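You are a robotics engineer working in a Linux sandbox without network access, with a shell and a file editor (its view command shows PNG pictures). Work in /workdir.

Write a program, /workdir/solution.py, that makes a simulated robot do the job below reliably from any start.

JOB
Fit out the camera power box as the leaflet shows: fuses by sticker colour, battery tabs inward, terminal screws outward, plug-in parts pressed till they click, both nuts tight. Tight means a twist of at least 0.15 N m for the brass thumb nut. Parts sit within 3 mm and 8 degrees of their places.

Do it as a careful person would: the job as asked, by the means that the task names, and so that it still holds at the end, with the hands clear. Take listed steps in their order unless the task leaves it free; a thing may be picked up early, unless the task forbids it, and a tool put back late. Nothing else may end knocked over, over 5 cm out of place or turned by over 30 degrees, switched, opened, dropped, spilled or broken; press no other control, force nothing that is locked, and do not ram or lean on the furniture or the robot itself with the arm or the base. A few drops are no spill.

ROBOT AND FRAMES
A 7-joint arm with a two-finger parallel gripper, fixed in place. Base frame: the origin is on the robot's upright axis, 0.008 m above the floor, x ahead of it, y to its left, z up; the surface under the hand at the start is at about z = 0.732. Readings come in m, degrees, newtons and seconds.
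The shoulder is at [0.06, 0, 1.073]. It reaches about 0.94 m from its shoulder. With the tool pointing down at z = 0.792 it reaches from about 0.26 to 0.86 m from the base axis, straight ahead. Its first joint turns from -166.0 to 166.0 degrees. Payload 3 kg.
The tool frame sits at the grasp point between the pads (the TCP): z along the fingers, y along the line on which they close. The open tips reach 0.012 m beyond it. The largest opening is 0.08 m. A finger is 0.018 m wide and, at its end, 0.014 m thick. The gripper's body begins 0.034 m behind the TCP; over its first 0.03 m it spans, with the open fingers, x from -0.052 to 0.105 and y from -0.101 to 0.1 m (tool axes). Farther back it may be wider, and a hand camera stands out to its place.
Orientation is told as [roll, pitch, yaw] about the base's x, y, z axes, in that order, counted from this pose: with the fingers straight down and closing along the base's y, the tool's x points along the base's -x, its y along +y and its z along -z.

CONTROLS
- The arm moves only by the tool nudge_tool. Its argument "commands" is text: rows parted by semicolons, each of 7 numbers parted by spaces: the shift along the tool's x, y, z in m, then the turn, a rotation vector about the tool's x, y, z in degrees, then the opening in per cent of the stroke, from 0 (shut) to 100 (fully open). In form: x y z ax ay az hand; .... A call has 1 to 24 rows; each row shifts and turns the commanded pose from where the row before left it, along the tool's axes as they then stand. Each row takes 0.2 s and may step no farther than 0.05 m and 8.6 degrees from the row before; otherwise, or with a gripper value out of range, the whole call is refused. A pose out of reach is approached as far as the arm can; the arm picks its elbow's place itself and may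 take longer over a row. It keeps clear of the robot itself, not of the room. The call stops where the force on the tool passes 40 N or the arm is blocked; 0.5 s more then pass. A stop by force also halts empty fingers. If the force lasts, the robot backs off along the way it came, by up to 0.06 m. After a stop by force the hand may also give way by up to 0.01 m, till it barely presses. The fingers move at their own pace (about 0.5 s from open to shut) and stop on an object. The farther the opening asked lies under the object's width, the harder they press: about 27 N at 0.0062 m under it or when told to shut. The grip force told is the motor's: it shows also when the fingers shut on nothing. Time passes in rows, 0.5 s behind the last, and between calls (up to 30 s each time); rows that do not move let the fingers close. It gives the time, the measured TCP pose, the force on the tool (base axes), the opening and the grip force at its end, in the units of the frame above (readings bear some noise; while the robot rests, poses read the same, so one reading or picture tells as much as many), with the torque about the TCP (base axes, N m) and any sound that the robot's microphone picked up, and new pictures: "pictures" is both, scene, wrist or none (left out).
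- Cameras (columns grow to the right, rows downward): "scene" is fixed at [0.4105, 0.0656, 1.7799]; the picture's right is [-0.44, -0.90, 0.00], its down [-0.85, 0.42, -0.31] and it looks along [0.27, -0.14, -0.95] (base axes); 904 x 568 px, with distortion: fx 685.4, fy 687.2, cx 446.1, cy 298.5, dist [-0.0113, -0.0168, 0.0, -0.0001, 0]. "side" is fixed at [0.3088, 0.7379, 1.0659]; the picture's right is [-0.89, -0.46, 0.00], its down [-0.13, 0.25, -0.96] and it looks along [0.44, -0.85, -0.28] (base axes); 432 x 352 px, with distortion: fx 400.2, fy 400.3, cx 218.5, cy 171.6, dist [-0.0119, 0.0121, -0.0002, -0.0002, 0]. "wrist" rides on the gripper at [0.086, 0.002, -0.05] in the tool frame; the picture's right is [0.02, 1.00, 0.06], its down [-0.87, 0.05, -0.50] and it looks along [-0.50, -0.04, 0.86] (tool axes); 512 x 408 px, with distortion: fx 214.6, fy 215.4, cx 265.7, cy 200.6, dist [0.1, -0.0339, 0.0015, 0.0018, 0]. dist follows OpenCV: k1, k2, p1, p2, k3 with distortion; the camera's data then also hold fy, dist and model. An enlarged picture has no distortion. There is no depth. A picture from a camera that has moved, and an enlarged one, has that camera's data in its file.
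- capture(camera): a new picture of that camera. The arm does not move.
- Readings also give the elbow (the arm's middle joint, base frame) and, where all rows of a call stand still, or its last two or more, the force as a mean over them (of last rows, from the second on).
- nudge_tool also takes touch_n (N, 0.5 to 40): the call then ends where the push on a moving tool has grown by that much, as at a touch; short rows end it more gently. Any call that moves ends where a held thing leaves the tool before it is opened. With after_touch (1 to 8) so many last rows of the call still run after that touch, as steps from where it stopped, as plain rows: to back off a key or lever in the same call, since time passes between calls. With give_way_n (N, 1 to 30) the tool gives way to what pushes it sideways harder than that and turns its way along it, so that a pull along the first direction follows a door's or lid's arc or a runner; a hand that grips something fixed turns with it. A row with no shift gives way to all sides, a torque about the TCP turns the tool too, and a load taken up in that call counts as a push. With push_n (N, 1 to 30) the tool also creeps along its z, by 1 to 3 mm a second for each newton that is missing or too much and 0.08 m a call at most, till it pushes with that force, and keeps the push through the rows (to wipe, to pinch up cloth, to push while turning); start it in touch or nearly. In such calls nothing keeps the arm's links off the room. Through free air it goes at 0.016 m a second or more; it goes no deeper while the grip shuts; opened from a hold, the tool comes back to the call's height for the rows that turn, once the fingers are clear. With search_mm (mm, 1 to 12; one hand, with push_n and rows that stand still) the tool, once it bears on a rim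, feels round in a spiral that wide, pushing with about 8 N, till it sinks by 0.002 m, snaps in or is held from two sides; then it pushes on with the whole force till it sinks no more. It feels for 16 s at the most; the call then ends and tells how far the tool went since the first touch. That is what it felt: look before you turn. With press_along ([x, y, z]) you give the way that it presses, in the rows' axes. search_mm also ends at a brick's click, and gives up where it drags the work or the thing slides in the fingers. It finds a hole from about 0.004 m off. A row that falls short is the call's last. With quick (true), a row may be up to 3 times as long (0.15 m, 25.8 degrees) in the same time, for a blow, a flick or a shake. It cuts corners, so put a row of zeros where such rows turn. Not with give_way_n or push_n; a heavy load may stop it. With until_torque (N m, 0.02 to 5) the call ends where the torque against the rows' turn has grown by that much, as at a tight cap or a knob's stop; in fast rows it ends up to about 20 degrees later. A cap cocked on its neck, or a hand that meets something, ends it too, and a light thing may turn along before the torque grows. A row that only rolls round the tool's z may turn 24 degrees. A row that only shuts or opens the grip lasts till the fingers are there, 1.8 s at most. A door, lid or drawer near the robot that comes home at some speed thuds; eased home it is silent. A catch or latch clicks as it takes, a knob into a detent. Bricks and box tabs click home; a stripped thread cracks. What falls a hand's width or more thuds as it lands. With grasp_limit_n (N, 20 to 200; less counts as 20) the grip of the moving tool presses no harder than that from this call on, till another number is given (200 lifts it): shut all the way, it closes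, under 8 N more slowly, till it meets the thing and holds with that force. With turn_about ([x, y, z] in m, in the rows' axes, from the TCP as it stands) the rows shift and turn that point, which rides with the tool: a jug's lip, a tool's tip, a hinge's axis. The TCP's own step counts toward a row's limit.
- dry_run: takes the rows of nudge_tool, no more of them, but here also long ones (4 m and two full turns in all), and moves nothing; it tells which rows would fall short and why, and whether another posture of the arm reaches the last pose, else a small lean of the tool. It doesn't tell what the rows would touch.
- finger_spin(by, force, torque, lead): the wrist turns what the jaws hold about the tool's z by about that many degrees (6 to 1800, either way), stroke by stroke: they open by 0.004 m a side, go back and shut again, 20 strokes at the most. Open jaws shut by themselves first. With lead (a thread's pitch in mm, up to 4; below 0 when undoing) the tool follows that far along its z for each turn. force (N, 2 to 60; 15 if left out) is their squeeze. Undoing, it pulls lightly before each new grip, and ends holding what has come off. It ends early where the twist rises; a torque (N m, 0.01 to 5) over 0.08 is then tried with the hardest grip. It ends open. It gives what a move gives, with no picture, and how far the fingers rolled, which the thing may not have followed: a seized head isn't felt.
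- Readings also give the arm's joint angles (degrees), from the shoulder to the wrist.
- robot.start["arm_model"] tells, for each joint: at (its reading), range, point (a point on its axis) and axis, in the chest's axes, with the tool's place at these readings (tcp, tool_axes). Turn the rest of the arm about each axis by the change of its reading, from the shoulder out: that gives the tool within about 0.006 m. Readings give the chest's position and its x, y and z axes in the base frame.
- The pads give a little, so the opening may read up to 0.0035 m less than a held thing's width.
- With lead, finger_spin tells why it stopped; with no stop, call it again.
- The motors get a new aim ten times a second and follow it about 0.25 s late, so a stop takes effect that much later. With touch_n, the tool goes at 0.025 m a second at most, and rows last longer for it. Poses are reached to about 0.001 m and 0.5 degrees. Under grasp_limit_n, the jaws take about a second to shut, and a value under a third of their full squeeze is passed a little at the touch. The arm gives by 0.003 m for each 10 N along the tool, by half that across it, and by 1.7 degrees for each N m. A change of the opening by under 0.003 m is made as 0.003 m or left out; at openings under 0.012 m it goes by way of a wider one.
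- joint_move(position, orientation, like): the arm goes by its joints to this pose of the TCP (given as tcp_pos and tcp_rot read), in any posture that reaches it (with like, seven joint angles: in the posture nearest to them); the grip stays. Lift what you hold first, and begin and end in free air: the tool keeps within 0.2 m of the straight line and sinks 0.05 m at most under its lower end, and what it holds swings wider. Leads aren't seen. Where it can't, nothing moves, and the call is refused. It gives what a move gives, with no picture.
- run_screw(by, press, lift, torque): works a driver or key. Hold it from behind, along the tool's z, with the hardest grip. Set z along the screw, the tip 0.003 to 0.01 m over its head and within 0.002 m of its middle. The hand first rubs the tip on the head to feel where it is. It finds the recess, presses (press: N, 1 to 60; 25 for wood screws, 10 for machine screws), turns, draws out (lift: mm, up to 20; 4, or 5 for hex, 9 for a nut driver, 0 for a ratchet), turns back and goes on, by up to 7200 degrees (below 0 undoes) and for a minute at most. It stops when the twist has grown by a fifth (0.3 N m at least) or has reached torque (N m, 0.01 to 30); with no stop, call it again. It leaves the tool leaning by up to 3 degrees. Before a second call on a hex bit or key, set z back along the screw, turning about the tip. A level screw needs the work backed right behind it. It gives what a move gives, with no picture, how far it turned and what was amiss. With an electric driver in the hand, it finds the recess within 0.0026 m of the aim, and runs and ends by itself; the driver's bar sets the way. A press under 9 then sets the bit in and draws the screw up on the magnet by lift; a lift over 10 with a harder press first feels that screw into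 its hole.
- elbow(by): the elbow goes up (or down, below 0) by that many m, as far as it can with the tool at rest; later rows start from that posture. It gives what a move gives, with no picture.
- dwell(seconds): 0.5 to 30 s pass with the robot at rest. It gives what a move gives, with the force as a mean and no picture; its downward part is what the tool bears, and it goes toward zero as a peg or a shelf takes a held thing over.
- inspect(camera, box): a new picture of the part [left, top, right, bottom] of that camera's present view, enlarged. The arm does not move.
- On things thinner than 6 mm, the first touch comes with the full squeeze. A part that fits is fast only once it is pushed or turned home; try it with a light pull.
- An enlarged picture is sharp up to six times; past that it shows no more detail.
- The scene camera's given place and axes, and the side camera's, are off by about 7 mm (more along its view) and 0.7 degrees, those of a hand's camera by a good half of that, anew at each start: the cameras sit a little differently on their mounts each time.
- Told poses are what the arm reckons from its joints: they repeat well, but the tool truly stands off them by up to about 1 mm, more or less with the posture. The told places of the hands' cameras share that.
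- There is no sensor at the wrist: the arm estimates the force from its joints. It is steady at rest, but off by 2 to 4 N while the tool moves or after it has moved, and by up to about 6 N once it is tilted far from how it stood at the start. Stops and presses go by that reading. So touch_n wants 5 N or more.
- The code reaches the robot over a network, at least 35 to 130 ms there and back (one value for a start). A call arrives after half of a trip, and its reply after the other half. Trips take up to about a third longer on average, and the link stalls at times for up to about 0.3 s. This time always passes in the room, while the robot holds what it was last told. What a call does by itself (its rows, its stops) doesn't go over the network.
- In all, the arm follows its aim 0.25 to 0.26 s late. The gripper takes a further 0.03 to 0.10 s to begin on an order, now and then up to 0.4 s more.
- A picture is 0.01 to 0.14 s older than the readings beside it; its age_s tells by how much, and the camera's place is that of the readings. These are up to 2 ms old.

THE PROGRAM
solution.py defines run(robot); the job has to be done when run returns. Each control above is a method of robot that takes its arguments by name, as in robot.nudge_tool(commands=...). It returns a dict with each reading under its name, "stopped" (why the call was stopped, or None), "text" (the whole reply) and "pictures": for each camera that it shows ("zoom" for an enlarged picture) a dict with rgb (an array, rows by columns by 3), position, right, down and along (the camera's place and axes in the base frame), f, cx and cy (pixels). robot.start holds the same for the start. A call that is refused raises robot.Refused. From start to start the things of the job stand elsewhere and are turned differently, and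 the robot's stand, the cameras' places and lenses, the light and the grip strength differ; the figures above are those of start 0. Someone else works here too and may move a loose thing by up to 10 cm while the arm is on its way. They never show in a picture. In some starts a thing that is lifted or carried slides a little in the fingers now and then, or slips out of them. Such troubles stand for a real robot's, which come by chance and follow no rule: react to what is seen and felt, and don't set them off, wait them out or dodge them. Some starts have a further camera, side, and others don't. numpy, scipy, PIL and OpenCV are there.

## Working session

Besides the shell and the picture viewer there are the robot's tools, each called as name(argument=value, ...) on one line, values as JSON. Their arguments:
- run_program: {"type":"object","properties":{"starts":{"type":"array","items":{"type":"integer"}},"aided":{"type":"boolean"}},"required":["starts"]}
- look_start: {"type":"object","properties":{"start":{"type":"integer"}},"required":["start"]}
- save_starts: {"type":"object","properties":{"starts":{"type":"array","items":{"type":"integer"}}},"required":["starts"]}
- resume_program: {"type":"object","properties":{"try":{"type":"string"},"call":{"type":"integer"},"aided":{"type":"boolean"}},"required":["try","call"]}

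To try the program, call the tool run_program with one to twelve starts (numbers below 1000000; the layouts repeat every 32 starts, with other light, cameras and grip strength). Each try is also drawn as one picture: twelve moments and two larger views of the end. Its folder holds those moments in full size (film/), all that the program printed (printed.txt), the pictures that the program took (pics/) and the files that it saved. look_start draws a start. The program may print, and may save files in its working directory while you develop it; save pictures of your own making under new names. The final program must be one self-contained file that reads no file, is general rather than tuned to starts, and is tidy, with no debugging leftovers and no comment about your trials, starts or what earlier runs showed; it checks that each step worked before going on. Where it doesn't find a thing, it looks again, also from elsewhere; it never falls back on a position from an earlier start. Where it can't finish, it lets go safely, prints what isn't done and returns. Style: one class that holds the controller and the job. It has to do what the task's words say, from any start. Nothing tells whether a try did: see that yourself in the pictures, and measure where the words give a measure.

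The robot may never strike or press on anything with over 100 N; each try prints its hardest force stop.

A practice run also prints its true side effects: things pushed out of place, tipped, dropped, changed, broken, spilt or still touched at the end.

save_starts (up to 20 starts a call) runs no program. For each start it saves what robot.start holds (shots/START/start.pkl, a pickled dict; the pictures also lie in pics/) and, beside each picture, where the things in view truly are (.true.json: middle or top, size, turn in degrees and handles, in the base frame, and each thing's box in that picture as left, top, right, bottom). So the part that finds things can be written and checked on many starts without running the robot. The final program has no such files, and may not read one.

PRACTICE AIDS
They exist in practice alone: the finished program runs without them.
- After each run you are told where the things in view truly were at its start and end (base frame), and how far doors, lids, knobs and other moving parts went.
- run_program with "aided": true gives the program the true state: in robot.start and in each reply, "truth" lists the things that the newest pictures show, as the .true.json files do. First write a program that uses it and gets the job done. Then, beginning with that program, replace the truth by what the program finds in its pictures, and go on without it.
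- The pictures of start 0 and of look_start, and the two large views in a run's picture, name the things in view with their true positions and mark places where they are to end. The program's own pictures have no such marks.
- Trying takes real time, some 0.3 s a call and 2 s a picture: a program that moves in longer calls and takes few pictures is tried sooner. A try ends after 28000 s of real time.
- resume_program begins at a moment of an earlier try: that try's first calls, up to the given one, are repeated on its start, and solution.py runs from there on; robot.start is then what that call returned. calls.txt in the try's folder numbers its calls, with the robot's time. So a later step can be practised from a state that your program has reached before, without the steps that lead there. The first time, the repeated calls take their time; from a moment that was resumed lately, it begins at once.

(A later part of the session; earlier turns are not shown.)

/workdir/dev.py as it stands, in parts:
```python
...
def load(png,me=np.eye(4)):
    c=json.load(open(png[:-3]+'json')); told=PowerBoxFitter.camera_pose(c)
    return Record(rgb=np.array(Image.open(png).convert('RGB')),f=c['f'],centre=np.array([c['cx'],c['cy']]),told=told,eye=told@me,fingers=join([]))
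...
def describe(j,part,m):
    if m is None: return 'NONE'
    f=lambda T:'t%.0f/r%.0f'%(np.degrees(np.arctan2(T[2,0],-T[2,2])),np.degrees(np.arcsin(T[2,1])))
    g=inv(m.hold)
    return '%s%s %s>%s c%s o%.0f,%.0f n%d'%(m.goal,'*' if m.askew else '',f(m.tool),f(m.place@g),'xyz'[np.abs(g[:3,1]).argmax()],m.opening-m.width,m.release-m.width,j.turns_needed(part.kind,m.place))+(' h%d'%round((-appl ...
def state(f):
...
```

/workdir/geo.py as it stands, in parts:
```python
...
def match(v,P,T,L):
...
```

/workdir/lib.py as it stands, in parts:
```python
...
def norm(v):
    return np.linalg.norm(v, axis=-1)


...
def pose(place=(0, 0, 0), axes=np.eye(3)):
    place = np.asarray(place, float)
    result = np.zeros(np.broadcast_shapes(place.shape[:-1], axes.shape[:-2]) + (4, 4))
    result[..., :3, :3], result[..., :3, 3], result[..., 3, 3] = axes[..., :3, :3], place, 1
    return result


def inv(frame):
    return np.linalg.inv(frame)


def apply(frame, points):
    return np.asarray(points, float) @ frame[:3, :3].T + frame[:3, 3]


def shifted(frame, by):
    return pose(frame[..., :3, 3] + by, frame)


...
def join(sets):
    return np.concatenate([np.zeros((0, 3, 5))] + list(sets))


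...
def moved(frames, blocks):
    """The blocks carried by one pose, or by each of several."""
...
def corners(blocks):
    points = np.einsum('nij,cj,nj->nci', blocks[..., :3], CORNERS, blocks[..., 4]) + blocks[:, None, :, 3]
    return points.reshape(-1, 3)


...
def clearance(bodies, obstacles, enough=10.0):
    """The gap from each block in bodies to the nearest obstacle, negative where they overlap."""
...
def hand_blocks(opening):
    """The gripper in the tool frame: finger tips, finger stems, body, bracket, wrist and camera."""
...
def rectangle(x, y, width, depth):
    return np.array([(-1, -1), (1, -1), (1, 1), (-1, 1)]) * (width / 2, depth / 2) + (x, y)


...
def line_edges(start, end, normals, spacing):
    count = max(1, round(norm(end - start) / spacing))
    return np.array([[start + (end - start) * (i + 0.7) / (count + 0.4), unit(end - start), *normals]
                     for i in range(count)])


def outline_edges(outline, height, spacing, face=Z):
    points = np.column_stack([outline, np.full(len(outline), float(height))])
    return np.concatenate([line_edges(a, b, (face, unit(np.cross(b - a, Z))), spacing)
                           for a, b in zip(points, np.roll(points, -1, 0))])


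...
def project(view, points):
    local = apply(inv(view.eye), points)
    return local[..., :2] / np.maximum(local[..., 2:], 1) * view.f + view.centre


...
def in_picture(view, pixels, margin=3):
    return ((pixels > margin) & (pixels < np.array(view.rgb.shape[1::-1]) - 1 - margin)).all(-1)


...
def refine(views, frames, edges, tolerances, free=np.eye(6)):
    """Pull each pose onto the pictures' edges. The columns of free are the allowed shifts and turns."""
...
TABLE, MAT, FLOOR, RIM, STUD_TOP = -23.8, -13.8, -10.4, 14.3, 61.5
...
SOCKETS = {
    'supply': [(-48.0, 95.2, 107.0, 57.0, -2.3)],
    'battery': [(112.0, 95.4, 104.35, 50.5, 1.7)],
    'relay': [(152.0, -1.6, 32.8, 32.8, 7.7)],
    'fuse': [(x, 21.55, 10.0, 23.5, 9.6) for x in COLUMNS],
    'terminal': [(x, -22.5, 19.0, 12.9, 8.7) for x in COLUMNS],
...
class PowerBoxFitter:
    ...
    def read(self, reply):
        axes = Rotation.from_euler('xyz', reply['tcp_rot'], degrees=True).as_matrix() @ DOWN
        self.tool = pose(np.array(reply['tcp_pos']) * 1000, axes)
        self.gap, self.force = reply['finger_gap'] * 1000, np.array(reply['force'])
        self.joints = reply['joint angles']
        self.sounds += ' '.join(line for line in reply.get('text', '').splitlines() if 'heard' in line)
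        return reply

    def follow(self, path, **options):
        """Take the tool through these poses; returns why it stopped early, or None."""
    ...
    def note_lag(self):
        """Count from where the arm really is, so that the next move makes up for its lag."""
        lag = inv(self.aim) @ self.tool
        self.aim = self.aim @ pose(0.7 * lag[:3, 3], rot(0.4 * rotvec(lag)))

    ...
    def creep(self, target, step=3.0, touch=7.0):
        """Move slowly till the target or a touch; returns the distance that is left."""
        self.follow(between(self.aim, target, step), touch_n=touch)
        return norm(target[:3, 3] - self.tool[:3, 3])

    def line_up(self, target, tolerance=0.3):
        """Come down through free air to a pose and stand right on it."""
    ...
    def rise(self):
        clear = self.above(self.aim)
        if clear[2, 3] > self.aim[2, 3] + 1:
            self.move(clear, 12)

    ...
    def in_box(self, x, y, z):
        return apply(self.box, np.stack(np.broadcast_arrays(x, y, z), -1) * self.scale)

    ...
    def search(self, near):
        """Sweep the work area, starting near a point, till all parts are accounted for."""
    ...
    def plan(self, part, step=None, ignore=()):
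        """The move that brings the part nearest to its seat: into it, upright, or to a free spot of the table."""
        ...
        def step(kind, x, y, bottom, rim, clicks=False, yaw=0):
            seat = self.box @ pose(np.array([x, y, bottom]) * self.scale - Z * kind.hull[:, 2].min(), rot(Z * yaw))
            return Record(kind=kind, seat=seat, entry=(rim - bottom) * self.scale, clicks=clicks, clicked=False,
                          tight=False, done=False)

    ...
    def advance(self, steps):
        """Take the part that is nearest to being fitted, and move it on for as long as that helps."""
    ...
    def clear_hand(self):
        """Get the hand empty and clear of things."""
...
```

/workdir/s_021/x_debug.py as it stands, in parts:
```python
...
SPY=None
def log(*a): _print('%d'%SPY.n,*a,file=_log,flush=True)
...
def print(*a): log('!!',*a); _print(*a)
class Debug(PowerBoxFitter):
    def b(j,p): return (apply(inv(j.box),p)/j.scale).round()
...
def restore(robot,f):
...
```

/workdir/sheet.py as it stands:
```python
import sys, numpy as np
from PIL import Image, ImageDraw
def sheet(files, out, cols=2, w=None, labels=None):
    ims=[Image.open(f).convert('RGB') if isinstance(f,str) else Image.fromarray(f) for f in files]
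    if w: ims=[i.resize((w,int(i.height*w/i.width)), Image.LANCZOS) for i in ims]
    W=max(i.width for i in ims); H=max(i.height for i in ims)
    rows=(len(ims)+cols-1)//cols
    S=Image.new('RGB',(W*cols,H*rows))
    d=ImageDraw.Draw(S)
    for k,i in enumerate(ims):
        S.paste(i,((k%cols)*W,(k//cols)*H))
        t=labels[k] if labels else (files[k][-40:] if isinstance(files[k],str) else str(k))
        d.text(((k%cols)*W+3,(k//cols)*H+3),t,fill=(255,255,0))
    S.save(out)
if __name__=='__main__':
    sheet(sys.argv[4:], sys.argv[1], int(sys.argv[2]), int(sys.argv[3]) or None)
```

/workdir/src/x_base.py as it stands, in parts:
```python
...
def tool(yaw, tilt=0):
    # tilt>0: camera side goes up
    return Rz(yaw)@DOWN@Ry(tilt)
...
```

```bash
cd /workdir && cat > i4.py <<'E'
from dev import *
import re
for f in sorted(glob.glob('runs/021_start*/log.txt')):
    d=f[:-8]; L=open(f).read().split('\n')
    for i,l in enumerate(L):
        m=re.match(r'(\d+) MOVE (.*?) \[(.*?)\]',l)
        if not m: continue
        x=np.array(m[3].split(),float)
        if x[2]<-12.5 and (-412<x[0]<-380 or -155<x[1]<-125):
            s=[g for g in sorted(glob.glob(d+'/*_state.pkl')) if int(g[-14:-10])<=int(m[1])][-1]
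            j,D=state(s); p=min(j.parts,key=lambda p:norm(p.frame[:3,3]-j.in_box(*x)))
            st=[s for s in j.steps if s.kind is p.kind and not s.done][0]
            mv=j.plan(p,st)
            if not mv: continue
            c=apply(inv(j.box),corners(moved(mv.tool,hand_blocks(mv.opening)[:2])))/j.scale
            print(d[-7:],m[1],m[2],x,describe(j,p,mv),'gap to mat %.1f'%clearance(moved(mv.tool,hand_blocks(mv.opening)),j.fixtures[1:2]).min(),'maxx %.1f maxy %.1f minz %.1f'%(c[:,0].max(),c[:,1].max(),c[:,2].min()),L[i+1][20:50] if '!!' in L[i+1] else '')
E
python i4.py
cat > i5.py <<'E'
from dev import *
# measure mat edges and holders from close views
for d in sorted(glob.glob('runs/021_start*')):
    j,D=state(glob.glob(d+'/*_end.pkl')[0])
    fs=sorted(glob.glob(d+'/pics/*_zoom.png'))
    vs=[load(f,j.mount_error) for f in fs if len(os.path.basename(f))==12][12:110]
    S=np.array([[j.scale],[1],[1],[1]]); out=[]
    def meas(E,free):
        c=E[:,0].mean(0); E=E.copy(); E[:,0]-=c; F=j.box@pose(c*j.scale)
        V=[v for v in vs if in_picture(v,project(v,apply(F,E[:,0]*j.scale))).mean()>0.25][:12]
        if not V: return np.full(3,np.nan)
        G=refine(V,F[None],E*S,(12,8,5,3,3),np.eye(6)[:,free])[0]
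        return (inv(F)@G)[:3,3]/j.scale
    for key in ('fuse holder','terminal holder'):
        for i in (0,5):
            *sh,z=SOCKETS[key][i]; out.append(meas(outline_edges(rectangle(*sh),z,2),[0,1,2]).round(1))
    out.append(meas(line_edges(np.array([-377,60,MAT]),np.array([-377,-100,MAT]),(Z,-X),3),[0]).round(1)[0])
    out.append(meas(line_edges(np.array([-350,-122,MAT]),np.array([-150,-122,MAT]),(Z,-Y),3),[1]).round(1)[1])
    print(d[-7:],'%.3f'%j.scale,*out)
E
python i5.py
```

```text
_start1 667 purple fuse [-404.   13.  -22.] table t37/r-3>t35/r-0 cx o8,8 n1 gap to mat 3.9 maxx -378.8 maxy 45.3 minz -25.2  the fingers did not get round
_start1 700 purple fuse [-404.   13.  -22.] table t-24/r0>t-24/r0 cx o8,8 n1 gap to mat 7.4 maxx -381.6 maxy 45.3 minz -22.5 
start10 909 terminal [-183. -132.  -16.] table t-0/r0>t-0/r0 cx o4,8 n1 gap to mat 1.4 maxx -160.9 maxy -123.4 minz -21.6 
start10 966 terminal [-393.  -90.  -15.] table t11/r-11>t-0/r-0 cx o8,8 n1 gap to mat 2.3 maxx -367.1 maxy -67.1 minz -22.2  the fingers did not get round
start10 1049 terminal [-393.  -90.  -14.] table t10/r-11>t-0/r-0 cx o8,8 n1 gap to mat 1.2 maxx -368.6 maxy -65.7 minz -23.1 
start13 273 nut [ 431. -138.  -13.] seat t-0/r0>t-0/r0 cx o8,8 n0 gap to mat 1.0 maxx 463.3 maxy -122.7 minz -20.2 
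start14 1249 terminal [-407. -147.  -16.] table t55/r0>t-35/r0 cx o9,9 n0 gap to mat 10.0 maxx -383.4 maxy -119.7 minz -18.8 
start15 279 nut [ 464. -136.  -14.] seat t0/r-0>t-0/r0 cy o8,8 n0 gap to mat 3.0 maxx 495.3 maxy -125.1 minz -20.2 
start15 882 terminal [-391.  -58.  -16.] table t8/r0>t8/r-0 cx o8,8 n1 gap to mat 0.7 maxx -370.2 maxy -35.8 minz -14.3 
_start2 568 purple fuse [-405.   68.  -22.] table* t-14/r-0>t-14/r-0 cx o8,8 n1 gap to mat 10.0 maxx -389.3 maxy 100.1 minz -23.6 
_start2 1087 terminal [-394.  -46.  -17.] table t0/r-0>t-0/r-0 cx o8,8 n1 gap to mat 1.9 maxx -379.0 maxy -17.3 minz -20.4 : the fingers did not get roun
_start2 1158 terminal [-394.  -46.  -16.] table t0/r-0>t-0/r0 cx o9,9 n1 gap to mat 1.8 maxx -378.8 maxy -17.2 minz -20.7 
_start3 642 orange fuse [-385.   14.  -15.] table t38/r17>t0/r-0 cz o4,8 n1 gap to mat 3.4 maxx -363.7 maxy 49.1 minz -22.7  the fingers did not take the 
_start3 706 orange fuse [-393.    4.  -22.] table t37/r17>t-0/r-0 cz o8,8 n1 gap to mat 3.7 maxx -363.0 maxy 51.6 minz -22.8 
_start3 801 orange fuse [-393.    7.  -22.] table t0/r-0>t-0/r-0 cz o8,8 n1 gap to mat 3.1 maxx -380.2 maxy 35.9 minz -21.8  the fingers did not get round
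_start3 827 orange fuse [-393.    7.  -22.] table t0/r0>t-0/r0 cz o8,8 n1 gap to mat 1.9 maxx -379.0 maxy 39.8 minz -21.8  the fingers did not get round
_start3 848 orange fuse [-393.    7.  -22.] table t-0/r0>t0/r-0 cz o8,8 n1 gap to mat 1.8 maxx -378.8 maxy 39.9 minz -21.9  the fingers did not get round
_start3 870 orange fuse [-393.    7.  -22.] table t0/r0>t-0/r-0 cz o8,8 n1 gap to mat 1.6 maxx -378.6 maxy 39.6 minz -21.5 
_start3 933 terminal [-408.  -40.  -16.] table t55/r0>t-35/r0 cy o8,8 n0 gap to mat 7.7 maxx -381.0 maxy -14.7 minz -18.2 
_start3 1117 terminal [-287. -131.  -16.] table t0/r-0>t-0/r0 cx o8,8 n1 gap to mat 3.2 maxx -260.3 maxy -125.4 minz -20.1 
_start5 693 purple fuse [-394.    9.  -21.] table t0/r0>t-0/r0 cz o8,8 n1 gap to mat 10.0 maxx -390.6 maxy 43.3 minz -20.5 
_start5 774 purple fuse [-394.   11.  -21.] table t-0/r-0>t-0/r-0 cz o8,8 n1 gap to mat 10.0 maxx -390.4 maxy 43.5 minz -21.0  the fingers did not take the 
_start5 804 purple fuse [-393.   15.  -21.] table t0/r-0>t-0/r0 cz o8,8 n1 gap to mat 10.0 maxx -388.4 maxy 45.4 minz -21.1 
_start5 831 purple fuse [-392.   16.  -21.] table t0/r0>t0/r-0 cz o8,8 n1 gap to mat 1.4 maxx -378.4 maxy 47.4 minz -21.5  the fingers did not get round
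_start5 859 purple fuse [-392.   16.  -21.] table t-0/r-0>t-0/r0 cz o8,8 n1 gap to mat 0.8 maxx -377.8 maxy 48.5 minz -22.1  the fingers did not get round
_start5 886 purple fuse [-392.   16.  -21.] table t-0/r-0>t-0/r0 cz o8,8 n1 gap to mat 1.0 maxx -378.0 maxy 48.7 minz -21.7  the fingers did not get round
_start5 913 purple fuse [-392.   16.  -21.] table t-0/r-0>t-0/r-0 cz o8,8 n1 gap to mat 0.8 maxx -377.8 maxy 48.6 minz -22.1  the fingers did not get round
_start5 943 purple fuse [-392.   16.  -21.] table t-0/r-0>t-0/r-0 cz o8,8 n1 gap to mat 2.8 maxx -379.8 maxy 49.3 minz -21.7  the fingers did not take the 
_start5 970 purple fuse [-391.   19.  -21.] table t-0/r-0>t-0/r0 cz o8,8 n1 gap to mat 2.8 maxx -379.9 maxy 49.2 minz -21.0 
_start5 1210 terminal [-394.  -22.  -17.] table t-0/r0>t-0/r0 cz o8,8 n1 gap to mat 2.7 maxx -379.7 maxy 9.7 minz -21.6 
_start6 670 purple fuse [-410.  111.  -22.] table t0/r-0>t-0/r0 cz o8,8 n1 gap to mat 10.0 maxx -392.1 maxy 135.9 minz -21.5  the fingers did not take the 
_start6 701 purple fuse [-398.   32.  -21.] table t-0/r-0>t0/r-0 cx o8,8 n1 gap to mat 2.6 maxx -379.7 maxy 55.2 minz -21.0  the fingers did not get round
_start6 728 purple fuse [-410.  108.  -22.] table t0/r0>t-0/r0 cz o8,8 n1 gap to mat 10.0 maxx -392.0 maxy 135.8 minz -21.5 
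_start6 795 purple fuse [-398.   32.  -21.] table t-0/r-0>t0/r-0 cx o8,8 n1 gap to mat 2.6 maxx -379.7 maxy 55.0 minz -21.0  the fingers did not get round
_start6 816 purple fuse [-398.   32.  -21.] table t5/r-0>t0/r0 cx o8,8 n1 gap to mat 2.9 maxx -379.9 maxy 55.3 minz -22.7  the fingers did not get round
_start6 842 purple fuse [-398.   32.  -21.] table t-0/r0>t0/r0 cx o8,8 n1 gap to mat 2.8 maxx -379.9 maxy 55.3 minz -21.4  the fingers did not take the 
_start6 865 purple fuse [-400.   28.  -21.] table t-0/r0>t0/r-0 cx o8,8 n1 gap to mat 2.5 maxx -379.6 maxy 55.0 minz -21.0  the fingers did not get round
_start6 886 purple fuse [-400.   29.  -21.] table t4/r-2>t-0/r-0 cx o8,8 n1 gap to mat 1.4 maxx -378.4 maxy 54.6 minz -23.0  the fingers did not get round
_start6 909 purple fuse [-400.   28.  -21.] table t-0/r0>t-0/r0 cx o8,8 n1 gap to mat 1.1 maxx -378.2 maxy 54.6 minz -21.4 
_start6 1163 terminal [-409.  -19.  -16.] table t-0/r-0>t-0/r-0 cy o8,8 n1 gap to mat 6.2 maxx -383.3 maxy 4.9 minz -20.5 
_start6 1227 terminal [-383. -147.  -16.] table t55/r0>t-35/r-0 cx o9,9 n0 gap to mat 10.0 maxx -354.6 maxy -127.0 minz -19.0 
_start6 1279 terminal [-271. -148.  -17.] table t-0/r-0>t-0/r0 cz o8,8 n1 gap to mat 3.6 maxx -244.0 maxy -125.7 minz -20.6 
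_start8 920 terminal [-385. -138.  -16.] table t0/r0>t-0/r0 cz o8,8 n1 gap to mat 9.7 maxx -358.6 maxy -124.3 minz -19.6 
_start9 245 nut [ 410. -139.  -13.] seat t-0/r0>t0/r-0 cy o8,8 n0 gap to mat 2.7 maxx 441.8 maxy -124.9 minz -19.4 
_start9 893 terminal [-189. -141.  -16.] table t52/r0>t-38/r-0 cx o8,8 n0 gap to mat 1.3 maxx -167.0 maxy -119.4 minz -20.8 
_start9 1060 terminal [-407. -125.  -16.] table t55/r-0>t-35/r-0 cx o8,8 n0 gap to mat 8.0 maxx -378.6 maxy -104.5 minz -18.2 
_start1 0.940 [-1.1 -1.1  1.1] [-0.2 -0.2 -0.2] [-0.2 -0.4 -0.6] [-0.1 -0.4 -0.2] -1.8 0.7
start10 0.978 [ 0.4  1.3 -4.9] [-2.6 -0.7 -8.4] [ 0.1 -0.5 -0.8] [-0.3  0.2 -0.8] -1.6 1.3
start13 0.971 [ 0.2  0.4 -1. ] [-0.6 -0.9 -1.2] [ 0.7  0.7 -1.7] [-0.5  0.5 -1. ] -1.5 1.4
start14 0.951 [ 0.1 -0.3 -0.9] [-0.5 -1.1 -1.1] [-0.4 -0.5 -1.2] [-0.1 -0.9 -0.8] -1.6 0.4
start15 0.968 [ 0.3  0.2 -8.4] [-0.1 -0.8  1.1] [-1.5  2.1 -5. ] [-0.5 -0.2 -0.2] -2.0 1.0
_start2 0.967 [-0.3 -2.7 -1.4] [-0.3  0.1 -0.4] [-0.2  0.2 -1.5] [-0.6 -0.3 -1.1] -2.2 1.1
_start3 0.951 [-0.  -1.2  2.1] [-0.1 -0.5 -0.1] [ 0.  -0.9  0.6] [-1.   0.9 -4.9] -1.4 0.8
_start4 0.992 [-0.   0.6 -2.1] [ 1.2 -0.7 -2.1] [-0.6  0.  -1.4] [ 0.3 -0.9 -1.3] -1.4 1.2
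_start5 0.989 [ 0.3 -0.2 -0.1] [-1.4 -0.7 -3. ] [-0.1 -0.2 -0.2] [-0.4 -1.  -1.2] -2.0 1.0
_start6 0.976 [-0.2 -0.7  0.9] [-0.5 -0.1 -0.5] [-1.6 -3.3  3.7] [ 0.  -0.6 -0.3] -2.0 0.6
_start8 0.999 [ 0.  -0.3  0.7] [-0.2  0.1 -0. ] [-0.1 -0.3 -0.1] [-0.2 -0.2 -0.1] -2.0 0.6
_start9 0.957 [0.3 0.1 0.2] [0.5 0.3 0. ] [ 0.7 -1.7  2.5] [ 0.4  0.3 -0. ] -1.3 1.2
```

```bash
cd /workdir && cat s/x_t.py; grep -n 'MOVE.*seat' runs/021_start8/log.txt | cut -c1-120; ls runs/021_start8/*state.pkl | cut -d/ -f3 | tr '\n' ' '; grep -A3 'MOVE.*fuse.*seat' runs/021_start8/log.txt | grep press | cut -c1-250
```

```text
def run(robot):
    j=restore(robot,'/workdir/runs/018_start0/0453_state.pkl')
    j.parts=[p for p in j.parts if p.kind.shape not in('strap','nut')]
    j.aim=j.tool.copy(); j.opening=32.
    N=j.steps[3:5]; S=j.steps[2]
    ps=[j.note(t.kind,shifted(t.seat,3*Z),True) for t in (S,*N)]
    def go(s,dz):
        j.rise(); j.opening=32.; j.line_up(pose(s.seat[:3,3]+dz*Z,tool_axes(bearing(s.seat[:3,3]-SHOULDER)+100)))
    def test(op,n=30,st=6):
        j.set_fingers(op); o=[]
        for i in range(n):
            j.aim=j.aim@pose(axes=rot(Z*st)); r=j.read(j.robot.nudge_tool(commands='0 0 0 0 0 %f %f'%(st,op/0.8)))
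            o.append((r['torque'][2],rotvec(inv(j.tool)@j.aim)[2],r['gripper_force'],norm(np.array(r['force'][:2]))))
        o=np.array(o); log('test',op,j.gap,'mean %.3f %.2f %.1f %.1f'%tuple(o.mean(0)),'sd %.3f %.2f'%tuple(o.std(0)[:2]),' '.join('%.2f/%.1f'%tuple(a[:2]) for a in o[:8])); j.set_fingers(32)
    go(N[0],5); test(32); go(N[0],5); test(0); go(N[0],8); test(0); go(N[1],3); test(0)
    for f,t in ((60,0.2),(60,0.2),(60,0.3),(60,0.3),(60,0.5),(60,0.5),(2,0.2),(2,0.2),(2,0.3),(2,0.5)):
        go(N[1],5); t0=SPY.t; log('force',f,'torque',t); j.read(j.robot.finger_spin(by=500,force=f,torque=t,lead=1.0)); j.aim=j.tool.copy(); log('t',SPY.t-t0)
    go(N[0],5); test(0,8,-1)
25:135 MOVE supply [-236.  157.    0.] seat t-0/r-0>t0/r-0 cy o8,4 [-48.  95.   4.] t=211
32:168 MOVE battery [310.  83.  11.] seat t-0/r0>t-0/r-0 cy o8,8 [112.  95.  15.] t=262
38:190 MOVE strap [330.   8.  -2.] seat t0/r-0>t-0/r-0 cy o8,8 [112.  95.  45.] t=303
44:215 MOVE nut [ 302. -104.   -3.] seat t0/r0>t-0/r-0 cx o8,8 [51. 95. 60.] t=340
52:238 MOVE nut [450. -90.  -3.] seat t-0/r-0>t0/r0 cy o8,8 [173.  95.  60.] t=483
66:282 MOVE relay [247. -58.   0.] seat t-0/r-0>t-0/r0 cy o8,8 [152.  -2.  14.] t=732
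73:314 MOVE red fuse [-205.   22.   -1.] seat t0/r0>t-0/r0 cy o8,8 [-17.  22.  16.] t=769
80:347 MOVE orange fuse [-275.   23.    1.] seat t0/r27>t-0/r0 cy o8,8 [-85.  22.  16.] t=806
94:416 MOVE red fuse [-272.   24.    1.] seat t0/r-0>t0/r-0 cy o8,8 [17. 22. 16.] t=915
108:482 MOVE orange fuse [-271.   24.    1.] seat t2/r4>t0/r-0 cy o8,8 [51. 22. 16.] t=1016
124:568 MOVE purple fuse [-272.   24.    1.] seat t0/r-0>t-0/r-0 cy o8,8 [-51.  22.  16.] t=1130
139:653 MOVE purple fuse [-271.   24.    1.] seat t-0/r-0>t0/r0 cy o8,8 [85. 22. 16.] t=1231
152:712 MOVE terminal [ 269. -180.   -8.] seat t0/r0>t-0/r-0 cx o9,9 [-85. -22.  16.] t=1322
165:769 MOVE terminal [ 269. -181.   -8.] seat t0/r0>t0/r0 cx o8,4 [-51. -22.  16.] t=1420
178:831 MOVE terminal [ 270. -180.   -8.] seat t0/r0>t-0/r0 cx o8,4 [-17. -22.  16.] t=1520
191:890 MOVE terminal [ 270. -179.   -8.] seat t-0/r0>t-0/r-0 cx o8,4 [ 17. -22.  16.] t=1615
204:954 MOVE terminal [ 301. -210.   -8.] seat t-0/r0>t-0/r0 cx o8,4 [ 51. -22.  16.] t=1717
214:1000 MOVE terminal [-330. -180.   -8.] seat t0/r0>t-0/r-0 cx o8,4 [ 85. -22.  16.] t=1790
0128_state.pkl 0164_state.pkl 0186_state.pkl 0209_state.pkl 0234_state.pkl 0278_state.pkl 0310_state.pkl 0343_state.pkl 0375_state.pkl 0443_state.pkl 0527_state.pkl 0632_state.pkl 0678_state.pkl 0735_state.pkl 0793_state.pkl 0854_state.pkl 0916_state.pkl 0981_state.pkl 337   press 5.1:-0/1 5.1:4/3 5.0:9/5 5.0:11/3 5.0:18/5 4.9:20/6 4.9:24/8 4.8:26/10 0.4:19/3 0.5:0/2
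368   press 7.7:2/1 7.2:6/1 6.8:8/1 6.1:14/4 6.1:18/4 6.1:20/5 6.1:23/6 6.0:25/7 5.8:25/7 1.3:18/1 1.3:2/4
436   press 6.5:2/2 6.4:6/3 5.8:10/3 5.5:14/6 5.5:18/6 5.5:20/7 5.5:22/8 1.0:13/3 1.0:-1/5
504   press 6.4:1/0 6.3:6/1 5.9:9/2 5.3:11/2 5.3:16/4 5.3:20/6 5.3:24/8 5.3:26/9 5.3:-0/5
593   press 6.3:2/2 6.2:5/1 5.3:9/3 4.8:12/3 4.4:16/2 4.4:21/4 4.4:23/5 4.4:25/6 4.4:27/7 4.4:2/2
672   press 6.7:0/2 6.7:4/4 5.9:8/2 4.8:9/2 4.3:14/4 1.6:14/3 1.6:1/1
```

```bash
cd /workdir && cat > s/x_t.py <<'E'
class Probe(Debug):
    def plug_in(j,step,place):
        T0=place@inv(j.held.frame); B=j.box[:3,:3]
        def probe(dx,dy):
            T=shifted(T0,B@(dx,dy,0)); top=shifted(T,Z*(step.entry+3))
            j.follow([shifted(j.aim,Z*(top[2,3]-j.aim[2,3]))]); j.follow([top]); 
            for _ in range(2): j.note_lag(); j.follow([top])
            a=(j.tool-T0)[:3,3]@B; rest=j.force
            j.creep(shifted(T,Z*2.0),2,6); b=(j.tool-T0)[:3,3]@B; f=(j.force-rest)@B
            log('   probe',dx,dy,'at',a[:2],'->',b,f,'snap' in j.sounds)
            return b[2]
        j.sounds=''; j.line_up(shifted(T0,Z*(step.entry+3)))
        for dx,dy in [(0,y) for y in (-1.2,-0.6,0,0.6,1.2,1.8,2.4)]+[(x,0.7) for x in (-2,-1.4,-0.7,0.7,1.4,2)]:
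            probe(dx,dy)
        j.rise(); j.line_up(shifted(T0,B@(1.8,-1,step.entry+1.5)))
        j.sounds=''; t=SPY.t
        r=j.read(j.robot.nudge_tool(commands='; '.join(['0 0 0 0 0 0 0']*4),push_n=26,search_mm=3)); log(r['text'][-700:],(j.tool-T0)[:3,3]@B,SPY.t-t)
        j.aim=j.tool.copy(); j.follow([shifted(j.aim,3*Z)]); log(j.force,(j.tool-T0)[:3,3]@B)
        step.clicked='snap' in j.sounds
        return True
def run(robot):
    j=restore(robot,'/workdir/runs/021_start8/0310_state.pkl'); j.__class__=Probe
    for g in (5,6):
        try: j.advance(j.groups[g])
        except Exception: log(traceback.format_exc()); j.clear_hand()
E
./mk s/x_t.py
```

```text
1626 solution.py
```

resume_program(try="021_start8", call=310, aided=true)

```text
start 8: the program ran to its end; ended at 995 s after 207 calls; force stops 0; side effects: none; picture: runs/022_start8/film.png
truly, at the start (base frame, m): stand-by battery middle [0.763, -0.338, 0.778], turned -134.0 degrees; battery strap middle [0.689, -0.361, 0.764], turned 105.0 degrees; orange fuse middle [0.675, 0.242, 0.764], turned 92.0 degrees; terminal block middle [0.546, 0.207, 0.76], turned 60.0 degrees; purple fuse middle [0.655, 0.336, 0.755], turned -28.0 degrees; terminal block middle [0.509, 0.349, 0.75], turned 81.0 degrees; red fuse middle [0.677, 0.173, 0.762], turned 91.0 degrees; terminal block middle [0.559, 0.124, 0.76], turned 64.0 degrees; red fuse middle [0.664, 0.106, 0.755], turned 134.0 degrees; terminal block middle [0.564, 0.33, 0.76], turned -77.0 degrees; orange fuse middle [0.704, 0.245, 0.755], turned -180.0 degrees; terminal block middle [0.624, 0.295, 0.76], turned -65.0 degrees; purple fuse middle [0.697, 0.329, 0.755], turned -138.0 degrees; terminal block middle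 [0.629, 0.151, 0.76], turned 91.0 degrees; relay middle [0.619, -0.282, 0.766], turned -64.0 degrees; supply module middle [0.811, 0.211, 0.767], turned 4.0 degrees
truly, at the end (base frame, m): stand-by battery middle [0.767, -0.14, 0.782], turned -87.0 degrees; battery strap middle [0.767, -0.14, 0.812], turned 93.0 degrees; orange fuse middle [0.675, 0.242, 0.764], turned 93.0 degrees; terminal block middle [0.546, 0.207, 0.76], turned 60.0 degrees; purple fuse middle [0.655, 0.336, 0.755], turned -28.0 degrees; terminal block middle [0.509, 0.349, 0.75], turned 81.0 degrees; red fuse middle [0.686, -0.015, 0.779], turned 93.0 degrees; terminal block middle [0.559, 0.124, 0.76], turned 64.0 degrees; red fuse middle [0.664, 0.106, 0.755], turned 134.0 degrees; terminal block middle [0.564, 0.33, 0.76], turned -77.0 degrees; orange fuse middle [0.704, 0.245, 0.755], turned -180.0 degrees; terminal block middle [0.624, 0.295, 0.76], turned -65.0 degrees; purple fuse middle [0.697, 0.329, 0.755], turned -138.0 degrees; terminal block middle [0.639, 0.051, 0.779], turned -87.0 degrees; relay middle [0.671, -0.184, 0.78], turned -87.0 degrees; supply module middle [0.758, 0.02, 0.771], turned -87.0 degrees
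```

```bash
cd /workdir && grep -v '>> stopped: touch\|^elbow\|^chest\|^joint\|^tcp_\|^finger\|^gripper\|^torque\|^time' runs/022_start8/log.txt | cut -c1-220 | grep -v 'touched'
```

```text
314   study [-205.   22.   -1.] red fuse 0.72 up [-0.0, 0.0, 1.0] moved [-0.5  0.2 -0.8] 2
314 MOVE red fuse [-205.   22.   -1.] seat t0/r0>t-0/r-0 cy o8,8 [-17.  22.  16.] t=767
323   hold gap 4.2 true (array([-0.5, -0.9, -0.5]), 2) seen (array([0., 0., 0.]), np.float64(0.0)) 
333    probe 0 -1.2 at [-0.3 -1. ] -> [-0.1 -0.1  5.1] [0.1 2.2 0.6] False
338    probe 0 -0.6 at [ 0.6 -0.3] -> [ 0.1 -0.1  5.4] [ 0.2 -0.3  0.8] False
343    probe 0 0 at [-0.   0.1] -> [0.2 0.6 5.2] [-0.2  0.   1.3] False
348    probe 0 0.6 at [-0.2  0.5] -> [0.4 1.6 5.8] [ 0.4 -0.4  3.1] False
353    probe 0 1.2 at [0.2 1. ] -> [-0.1  1.5  6. ] [-0.9 -0.8  1.9] False
358    probe 0 1.8 at [0.7 2.1] -> [0.2 1.9 6.4] [-0.9  1.3  1.2] False
363    probe 0 2.4 at [1.  2.7] -> [0.9 2.7 6.7] [ 0.8 -0.   0.6] False
368    probe -2 0.7 at [-2.8  1. ] -> [-2.7  1.4  7.2] [-0.1  0.3  1.2] False
373    probe -1.4 0.7 at [-1.4  1.3] -> [-0.7  1.6  5.9] [-0.5  1.4  1.4] False
378    probe -0.7 0.7 at [-0.3  1.4] -> [0.  1.3 5.3] [-0.5 -0.7  2.4] False
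383    probe 0.7 0.7 at [0.8 0.5] -> [0.  1.6 5.9] [ 0.2 -0.1  0.8] False
388    probe 1.4 0.7 at [0.8 0.7] -> [0.3 1.8 6.1] [-3.8  0.6  1.3] False
393    probe 2 0.7 at [1.9 0.9] -> [1.8 1.2 6.5] [-0.3 -0.2  1.3] False
399     >> the tool went since the first touch: [0.0003, 0.0001, -0.0046]
399     >> heard: snap
399     >> stopped in row 4: it sank and bears again, or is held from two sides; the commanded pose is now the measured one
399 time_s: 854.3
force: [-1.1, 1.1, -0.4]
mean force: [-2.33, 2.45, 9.59]
the tool went since the first touch: [0.0003, 0.0001, -0.0046]
heard: snap
stopped in row 4: it sank and bears again, or is held from two sides; the commanded pose is now the measured one [ 0.2 -0.1  0.4] 4.099999999999909
400 [ 0.6  1.1 -5.9] [ 0.2 -0.1  0.4]
406   study [-17.  21.  16.] red fuse 0.75 up [0.0, 0.0, 1.0] moved [-0.3  0.1  1. ] 0
406   DONE red fuse [-0.   0.   1.4] 0.2
410   study [-185.  -24.   -7.] terminal 0.88 up [0.0, 1.0, 0.0] moved [-0.2  0.   0.2] 0
410 MOVE terminal [-185.  -24.   -7.] table t-36/r-0>t54/r-0 cx o8,8 [ 270. -180.   -8.] t=866
418   hold gap 14.7 true (array([0.6, 0. , 0.7]), 0) seen (array([0., 0., 0.]), np.float64(-0.0)) 
425   study [ 269. -179.   -9.] terminal 0.91 up [-0.0, 0.0, 1.0] moved [0.2 0.4 0.1] 0
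425 MOVE terminal [ 270. -179.   -9.] seat t-0/r0>t0/r0 cx o8,8 [-85. -22.  16.] t=898
433   hold gap 14.7 true (array([-0.3, -1.2, -0.2]), 0) seen (array([0., 0., 0.]), np.float64(-0.0)) 
443    probe 0 -1.2 at [-0.1 -1.4] -> [ 0.2 -0.6  6.4] [-1.2  0.5 -1.6] False
448    probe 0 -0.6 at [-0.1 -0.7] -> [-0.  -0.2  1.6] [-0.   1.1  1.5] False
453    probe 0 0 at [-0.5 -0.5] -> [ 0.1 -0.4  1.7] [-0.6 -0.8  1.5] False
458    probe 0 0.6 at [0.2 0.6] -> [0.5 0.9 6.8] [ 1.3 -0.5  0. ] False
463    probe 0 1.2 at [0.3 0.5] -> [0.3 0.7 6.7] [-0.6 -0.1  0.9] False
468    probe 0 1.8 at [-0.1  2.2] -> [-0.1  2.4  8.2] [0.1 0.3 1.7] False
473    probe 0 2.4 at [0.1 2.4] -> [0.1 2.5 8. ] [-0.7 -1.2  2.8] False
478    probe -2 0.7 at [-2.3  0.6] -> [-2.2  0.8  7.8] [-0.5  0.4  1.4] False
483    probe -1.4 0.7 at [-1.   0.8] -> [-1.4  1.3  7.3] [-0.8 -1.5  1.1] False
488    probe -0.7 0.7 at [-0.8  0.7] -> [-0.9  0.9  7. ] [-1.3 -3.3  7.7] False
493    probe 0.7 0.7 at [0.9 0.4] -> [0.6 0.8 6.6] [-0.3 -0.1  0.5] False
498    probe 1.4 0.7 at [1.2 1.4] -> [1.4 1.1 7.2] [0.4 0.7 1.2] False
503    probe 2 0.7 at [2.  0.6] -> [2.1 0.8 7.6] [-0.8 -0.2  1.9] False
510     >> the tool went since the first touch: [0.0005, 0.0006, -0.0065]
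510     >> heard: snap
510     >> stopped in row 4: it sank and bears again, or is held from two sides; the commanded pose is now the measured one
510 time_s: 988.5
force: [0.6, 1.0, -0.3]
mean force: [-1.22, 0.91, 7.28]
the tool went since the first touch: [0.0005, 0.0006, -0.0065]
heard: snap
stopped in row 4: it sank and bears again, or is held from two sides; the commanded pose is now the measured one [ 0.2 -0.1  0.1] 3.2999999999999545
511 [ 1.4  0.6 -5.6] [ 0.2 -0.1  0.1]
517   study [-85. -23.  16.] terminal 0.79 up [-0.0, 0.0, 1.0] moved [0.1 0.2 0.2] 0
517   DONE terminal [0.2 0.1 0.3] 0.3
```

```bash
cd /workdir && python - <<'E'
import glob,re,collections
C=collections.defaultdict(list)
for f in sorted(glob.glob('runs/021_start*/log.txt')):
    for l in open(f):
        m=re.match(r'(\d+) MOVE (?:\w+ )?(fuse|terminal|nut|relay|supply|battery|strap)',l)
        if m: k=m[2]
        m=re.search(r'feel_in (\w+) calls (\d+)',l)
        if m: C[k].append(int(m[2]))
for k in C: print(k,C[k])
E
grep -B7 -A6 'NOT SEATED' runs/021_start1[35]/log.txt -h | cut -c1-200;  grep -h -B3 -A8 '^185 !!' runs/021_start14/log.txt | cut -c1-200; grep -h -B3 -A8 '^184 !!' runs/021_start5/log.txt | cut -c1-200
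```

```text
battery [5, 3, 5, 3, 4, 3, 3, 6, 6, 6, 3, 3]
strap [6, 4, 3, 6, 6, 6, 4, 3, 6, 6, 6, 6, 5, 4]
nut [5, 4, 4, 6, 3, 5, 6, 5, 4, 4, 5, 3, 5, 6, 3, 6, 6, 6, 6, 5, 3, 6, 6, 6]
fuse [6, 4, 6, 3, 6, 6, 6, 6, 5, 5, 10, 6, 5, 6, 3, 6, 6, 6, 5, 6, 8, 3, 6, 6, 6, 6, 3, 10, 3, 4, 3, 4, 4, 6, 6, 6, 4, 5, 4, 6, 5, 4, 6, 6, 3, 6, 3, 24, 6, 6, 26]
226   study [112.  96.  16.] battery 0.68 up [-0.0, 0.0, 1.0] moved [ 0.9  0.1 -0.3] 0
226   DONE battery [0.9 0.6 0.2] 0.3
230   study [326.  25.  -3.] strap 0.77 up [-0.0, -0.0, 1.0] moved [-0.2  0.5 -0.3] 0
230 MOVE strap [326.  26.  -3.] seat t-0/r-0>t-0/r-0 cy o8,8 [112.  95.  45.] t=384
238   hold gap 18.5 true (array([-0.1, -0.7, -1.2]), 1) seen (array([0., 0., 0.]), np.float64(0.0)) 
241   feel_in True calls 3 [-0.2 -0.2 -0.9] [-0.5  0.8  0.4]
247   study [112.  95.  44.] strap 0.64 up [-0.0, 0.0, -1.0] moved [ 0.3  2.5 -0. ] 0
247   NOT SEATED strap [ 0.1  2.4 -0.9] 0.1
247 MOVE strap [112.  98.  44.] seat t0/r0>t-0/r0 cy o8,8 [112.  95.  45.] t=412
255   hold gap 18.7 true (array([ 0.4, -0.2, -1. ]), 0) seen (array([0., 0., 0.]), np.float64(0.0)) 
261   feel_in True calls 6 [ 0.6 -0.1 -0.7] [-1.4 -0.3  0.3]
267   study [113.  95.  45.] strap 0.73 up [-0.0, -0.0, -1.0] moved [0.2 0.6 0.2] 0
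267   DONE strap [ 0.7  0.5 -0.5] 0.2
273   study [ 431. -138.  -14.] nut 0.80 up [0.0, 0.0, 1.0] moved [-0.1 -0.1  0.6] 0
--
178   study [112.  96.  15.] battery 0.66 up [0.0, 0.0, 1.0] moved [-0.7 -0.3  0.3] 0
178   DONE battery [-0.5  0.  -0. ] 0.0
184   study [327.  20.  -3.] strap 0.77 up [-0.0, 0.0, -1.0] moved [-0.2  0.   0.1] 0
184 MOVE strap [327.  20.  -3.] seat t0/r0>t-0/r0 cy o8,8 [112.  95.  45.] t=282
192   hold gap 18.3 true (array([ 0.3, -0.2,  0.1]), 1) seen (array([0., 0., 0.]), np.float64(0.0)) 
198   feel_in True calls 6 [ 0.3 -0.2  0.4] [-0.5  0.2  3.2]
204   study [112.  95.  46.] strap 0.63 up [-0.0, 0.17, 0.99] moved [-0.3  1.3 -0.1] 9
204   NOT SEATED strap [-0.   1.2  0.3] 9.6
204 MOVE strap [112.  97.  46.] table t0/r10>t-0/r0 cy o8,8 [ 300. -210.  -20.] t=310
212   hold gap 18.7 true (array([-0.7, -0.2, -0.3]), 4) seen (array([0., 0., 0.]), np.float64(0.0)) 
221   study [ 301. -209.  -20.] strap 0.76 up [0.0, 0.0, -1.0] moved [ 0.4  0.2 -1.1] 0
221 MOVE strap [ 301. -209.  -21.] seat t0/r0>t-0/r-0 cy o8,8 [112.  95.  45.] t=337
230   hold gap 18.1 true (array([-0.6, -0.6,  0.1]), 0) seen (array([0., 0., 0.]), np.float64(0.0)) 
234   feel_in True calls 4 [-0.4  0.6  0.4] [-0.1  0.6  4.2]
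174 search end, missing []
181   study [-250.  125.    1.] supply 1.06 up [0.0, -0.0, 1.0] moved [ 0.2 -0.1 -0.2] 0
181 MOVE supply [-249.  125.    0.] seat t-8/r-0>t-8/r-0 cy o8,4 [-48.  95.   4.] t=284
185 !! Trying again: the fingers did not get round the supply
186 search
193   study [-249.  125.    0.] supply 0.00 
197   study [-195.  106.    4.] supply 1.07 up [0.0, -0.0, 1.0]
211   study [-194.  108.    1.] supply 1.07 up [-0.0, 0.0, 1.0] moved [-0.1 -0.  -0.2] 0
220 search end, missing []
225   study [-194.  108.    0.] supply 1.06 up [-0.0, 0.0, 1.0] moved [-0.   0.1  0.4] 0
225 MOVE supply [-194.  109.    1.] seat t0/r0>t0/r0 cy o8,4 [-48.  95.   4.] t=356
234   hold gap 48.4 true (array([ 1. ,  0.4, -0. ]), 0) seen (array([0., 0., 0.]), np.float64(0.0)) 
176 search end, missing []
180   study [-225.  160.    0.] supply 1.06 up [0.0, -0.0, 1.0] moved [ 0.2 -0.1  0.1] 0
180 MOVE supply [-225.  160.    1.] table t-16/r0>t-16/r0 cy o8,8 [ 300. -240.   -9.] t=297
184 !! Trying again: the fingers did not get round the supply
185 search
204 search end, missing []
209   study [-225.  160.    1.] supply 1.05 up [0.0, -0.0, 1.0] moved [-0.1  0.1  0. ] 0
209 MOVE supply [-225.  160.    1.] table t16/r-0>t16/r0 cy o8,8 [ 300. -240.   -9.] t=352
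218   hold gap 50.4 true (array([-0.2,  0. , -0.4]), 0) seen (array([0., 0., 0.]), np.float64(-0.0)) 
228   study [ 300. -240.  -10.] supply 0.90 up [0.0, 0.0, 1.0] moved [-0.  -0.1  0.5] 0
228 MOVE supply [ 300. -240.   -9.] seat t0/r-0>t0/r0 cy o8,4 [-48.  95.   4.] t=386
236   hold gap 50.1 true (array([ 0. , -0.7, -0.3]), 0) seen (array([0., 0., 0.]), np.float64(0.0)) 
```

```bash
cd /workdir && cat > i6.py <<'E'
import glob,re,sys,numpy as np
n=0
for f in sorted(sum((glob.glob('runs/%s_start*/log.txt'%a) for a in sys.argv[1:]),[])):
    L=open(f).read().split('\n')
    for i,l in enumerate(L):
        if ' MOVE' in l: mv=l
        m=re.search(r'hold gap (\S+) true \(array\(\[(.*?)\]\), (\d+)',l)
        if m:
            n+=1; e=np.array(m[2].split(','),float)
            nxt=[x for x in L[i:i+14] if 'study' in x and 'moved' in x][:1]
            m2=nxt and re.search(r'moved \[(.*?)\] (\d+)',nxt[0])
            big=m2 and (np.abs(np.array(m2[1].split(),float)).max()>2.5 or int(m2[2])>10) and 'nut' not in mv
            if np.abs(e).max()>2.0 or big: print(f[9:-8],l.split()[0],re.sub(r'\[.*?\]','',mv)[9:-8],'gap',m[1],e,m[3],'|',m2 and m2[0])
print(n)
E
python i6.py 021
```

```text
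start1 188 supply  table* t-34/r-8>t-32/r0 cy o7, gap 48.7 [-1.3  4.6  4.2] 8 | moved [-4.9 -2.3 -5.9] 3
start1 609 purple fuse  table* t3/r-0>t-0/r0 cx o8,8 gap 15.8 [ 3.3  0.  -2.4] 93 | moved [ 3.  -0.6  0.4] 3
start1 742 purple fuse  seat t0/r0>t0/r0 cy o8,8 gap 4.0 [ 0.5  0.2 -0.8] 2 | moved [-0.3 -0.1  2.7] 0
start1 756 purple fuse  seat t0/r0>t0/r0 cy o8,8 gap 4.0 [ 0.7  0.5 -0.5] 2 | moved [-0.3 -0.1  2.7] 0
start10 680 orange fuse  holder t50/r0>t-32/r0 cx o8,8 gap 17.5 [-0.6 -0.   0.5] 6 | moved [-0.2  0.   0.5] 13
start13 160 supply  table* t-0/r8>t-0/r0 cy o8, gap 50.7 [ 0.4 -2.7 -0.5] 8 | moved [-0.1  0.6 -2.8] 0
start14 267 battery  table* t-34/r-8>t-32/r-0 cy o8, gap 41.6 [-0.7  8.4  6.4] 9 | moved [-9.2 -1.9 -7.4] 4
start14 599 purple fuse  holder t48/r0>t-34/r0 cx o8,8 gap 15.9 [-0.9  1.2  1.6] 6 | moved [ 0.5 -0.3 -0.4] 13
start14 816 purple fuse  holder t50/r-0>t-32/r-0 cx o8,8 gap 16.9 [-0.7  0.3  1.1] 6 | moved [ 1.7 -0.5 -0. ] 13
start14 922 red fuse  holder t50/r0>t-32/r0 cx o8,8 gap 16.9 [-0.8  1.1  0.5] 6 | moved [ 1.3 -0.4  0.1] 13
start14 1055  terminal  table t55/r0>t-35/r0 cx o8,8 gap 14.0 [-1.5 -0.1  2.5] 1 | moved [-2.3 -0.5 -1.4] 0
start14 1209  terminal  table t55/r0>t-35/r-0 cx o9,9 gap 14.0 [-0.6  1.4  2.6] 0 | moved [-1.9 -0.6 -1.1] 0
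start2 187 supply  table* t-34/r-8>t-32/r-0 cy o5, gap 50.2 [0.5 5.  4.1] 8 | moved [-3.2 -1.  -6.4] 5
start2 202 supply  seat t0/r-0>t0/r-0 cy o8, gap 49.0 [-0.  -0.   7.4] 0 | moved [-0.3  0.2 -8.4] 1
start2 516 orange fuse  holder t44/r-0>t-34/r0 cx o8,8 gap 17.5 [-0.5 -0.1 -0.2] 10 | moved [ 1.2 -0.   0.8] 12
start2 576 purple fuse  table* t-16/r1>t-14/r-0 cx o8,8 gap 19.8 [ 0.6 -2.   1. ] 90 | moved [-1.1  0.9 -0.1] 24
start2 716 red fuse  holder t50/r-0>t-32/r-0 cx o8,8 gap 17.5 [0.1 0.5 0.6] 6 | moved [1.2 0.1 0.1] 14
start2 821 purple fuse  holder t50/r0>t-32/r0 cx o8,8 gap 17.5 [-0.  -0.   0.5] 6 | moved [ 1.1  0.5 -0.3] 15
start3 192 battery  table* t-0/r-8>t0/r-0 cy o8, gap 41.8 [-0.1  5.3 -0.7] 6 | moved [-1.6 -5.7 -1.2] 0
start3 387 purple fuse  table* t0/r0>t-0/r0 cz o8, gap 10.9 [-2.1 -3.  -0.2] 87 | moved [5.6 1.3 0.1] 0
start4 627 purple fuse  table* t-14/r-0>t-14/r0 cx o8,8 gap 20.3 [-0.6  2.6  1.3] 87 | moved [ 0.6 -1.2  0.4] 25
start5 266 battery  table* t14/r0>t14/r-0 cy o8, gap 43.2 [-4.9 -0.4 -1.9] 0 | moved [-4.7  0.8 -0.7] 4
start5 448 orange fuse  seat t0/r0>t0/r0 cy o8,8 gap 3.9 [ 0.3 -0.5  2.2] 0 | moved [-0.5 -0.3 -0.6] 1
start5 465 orange fuse  seat t0/r0>t0/r0 cy o8,8 gap 3.9 [-0.5 -0.1  2.4] 1 | moved [-0.5 -0.3 -0.6] 1
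start5 521 orange fuse  holder t50/r-0>t-32/r0 cx o8,8 gap 17.7 [ 0.1 -0.3  0.8] 6 | moved [ 0.8 -0.1  0. ] 14
start5 650 red fuse  holder t50/r-0>t-32/r-0 cx o8,8 gap 17.7 [0.5 0.3 0.4] 6 | moved [ 0.9 -0.2 -0.1] 14
start5 996 purple fuse  holder t50/r-0>t-32/r0 cx o8,8 gap 17.4 [-0.9  0.2  0.4] 6 | moved [-0.3 -0.6  0.7] 12
start5 1286  terminal  table t0/r-0>t0/r0 cz o8,8 gap 21.9 [-0.  -0.3  0.1] 90 | moved [-1.8 -3.5 -0.5] 0
start6 336 orange fuse  holder t50/r-0>t-32/r0 cx o8, gap 17.5 [-0.2 -0.4  0.8] 6 | moved [0.9 0.3 0.1] 13
start6 539 red fuse  table* t0/r0>t-0/r0 cx o8,8 gap 16.4 [-4.1  0.3 -1.1] 90 | moved [-4.5  0.3  0.9] 2
start6 934 purple fuse  holder t50/r0>t-32/r-0 cx o8,8 gap 17.5 [-0.6 -0.7  0.4] 6 | moved [ 0.9 -0.1  0.2] 13
start8 387 red fuse  table* t-0/r0>t-0/r0 cx o8, gap 11.1 [9.6 3.3 0.7] 89 | moved [ 1.  -5.2  0.4] 90
start8 473 orange fuse  holder t50/r-0>t-32/r-0 cx o8, gap 17.7 [0.8 0.1 0.3] 6 | moved [ 0.4 -0.1 -0.1] 12
start9 405 orange fuse  holder t50/r-0>t-32/r0 cx o8, gap 17.2 [-0.8 -0.8  2.1] 3 | moved [-1.1  0.2 -0.5] 9
start9 763 red fuse  holder t50/r0>t-32/r-0 cx o8,8 gap 17.2 [ 0.1 -0.4  3.4] 5 | moved [-0.9  0.8 -0.7] 8
start9 804 red fuse  seat t0/r-0>t0/r0 cy o8,8 gap 3.9 [ 0.4 -0.8  2.1] 1 | moved [-0.5 -0.6 -0.5] 1
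437
```

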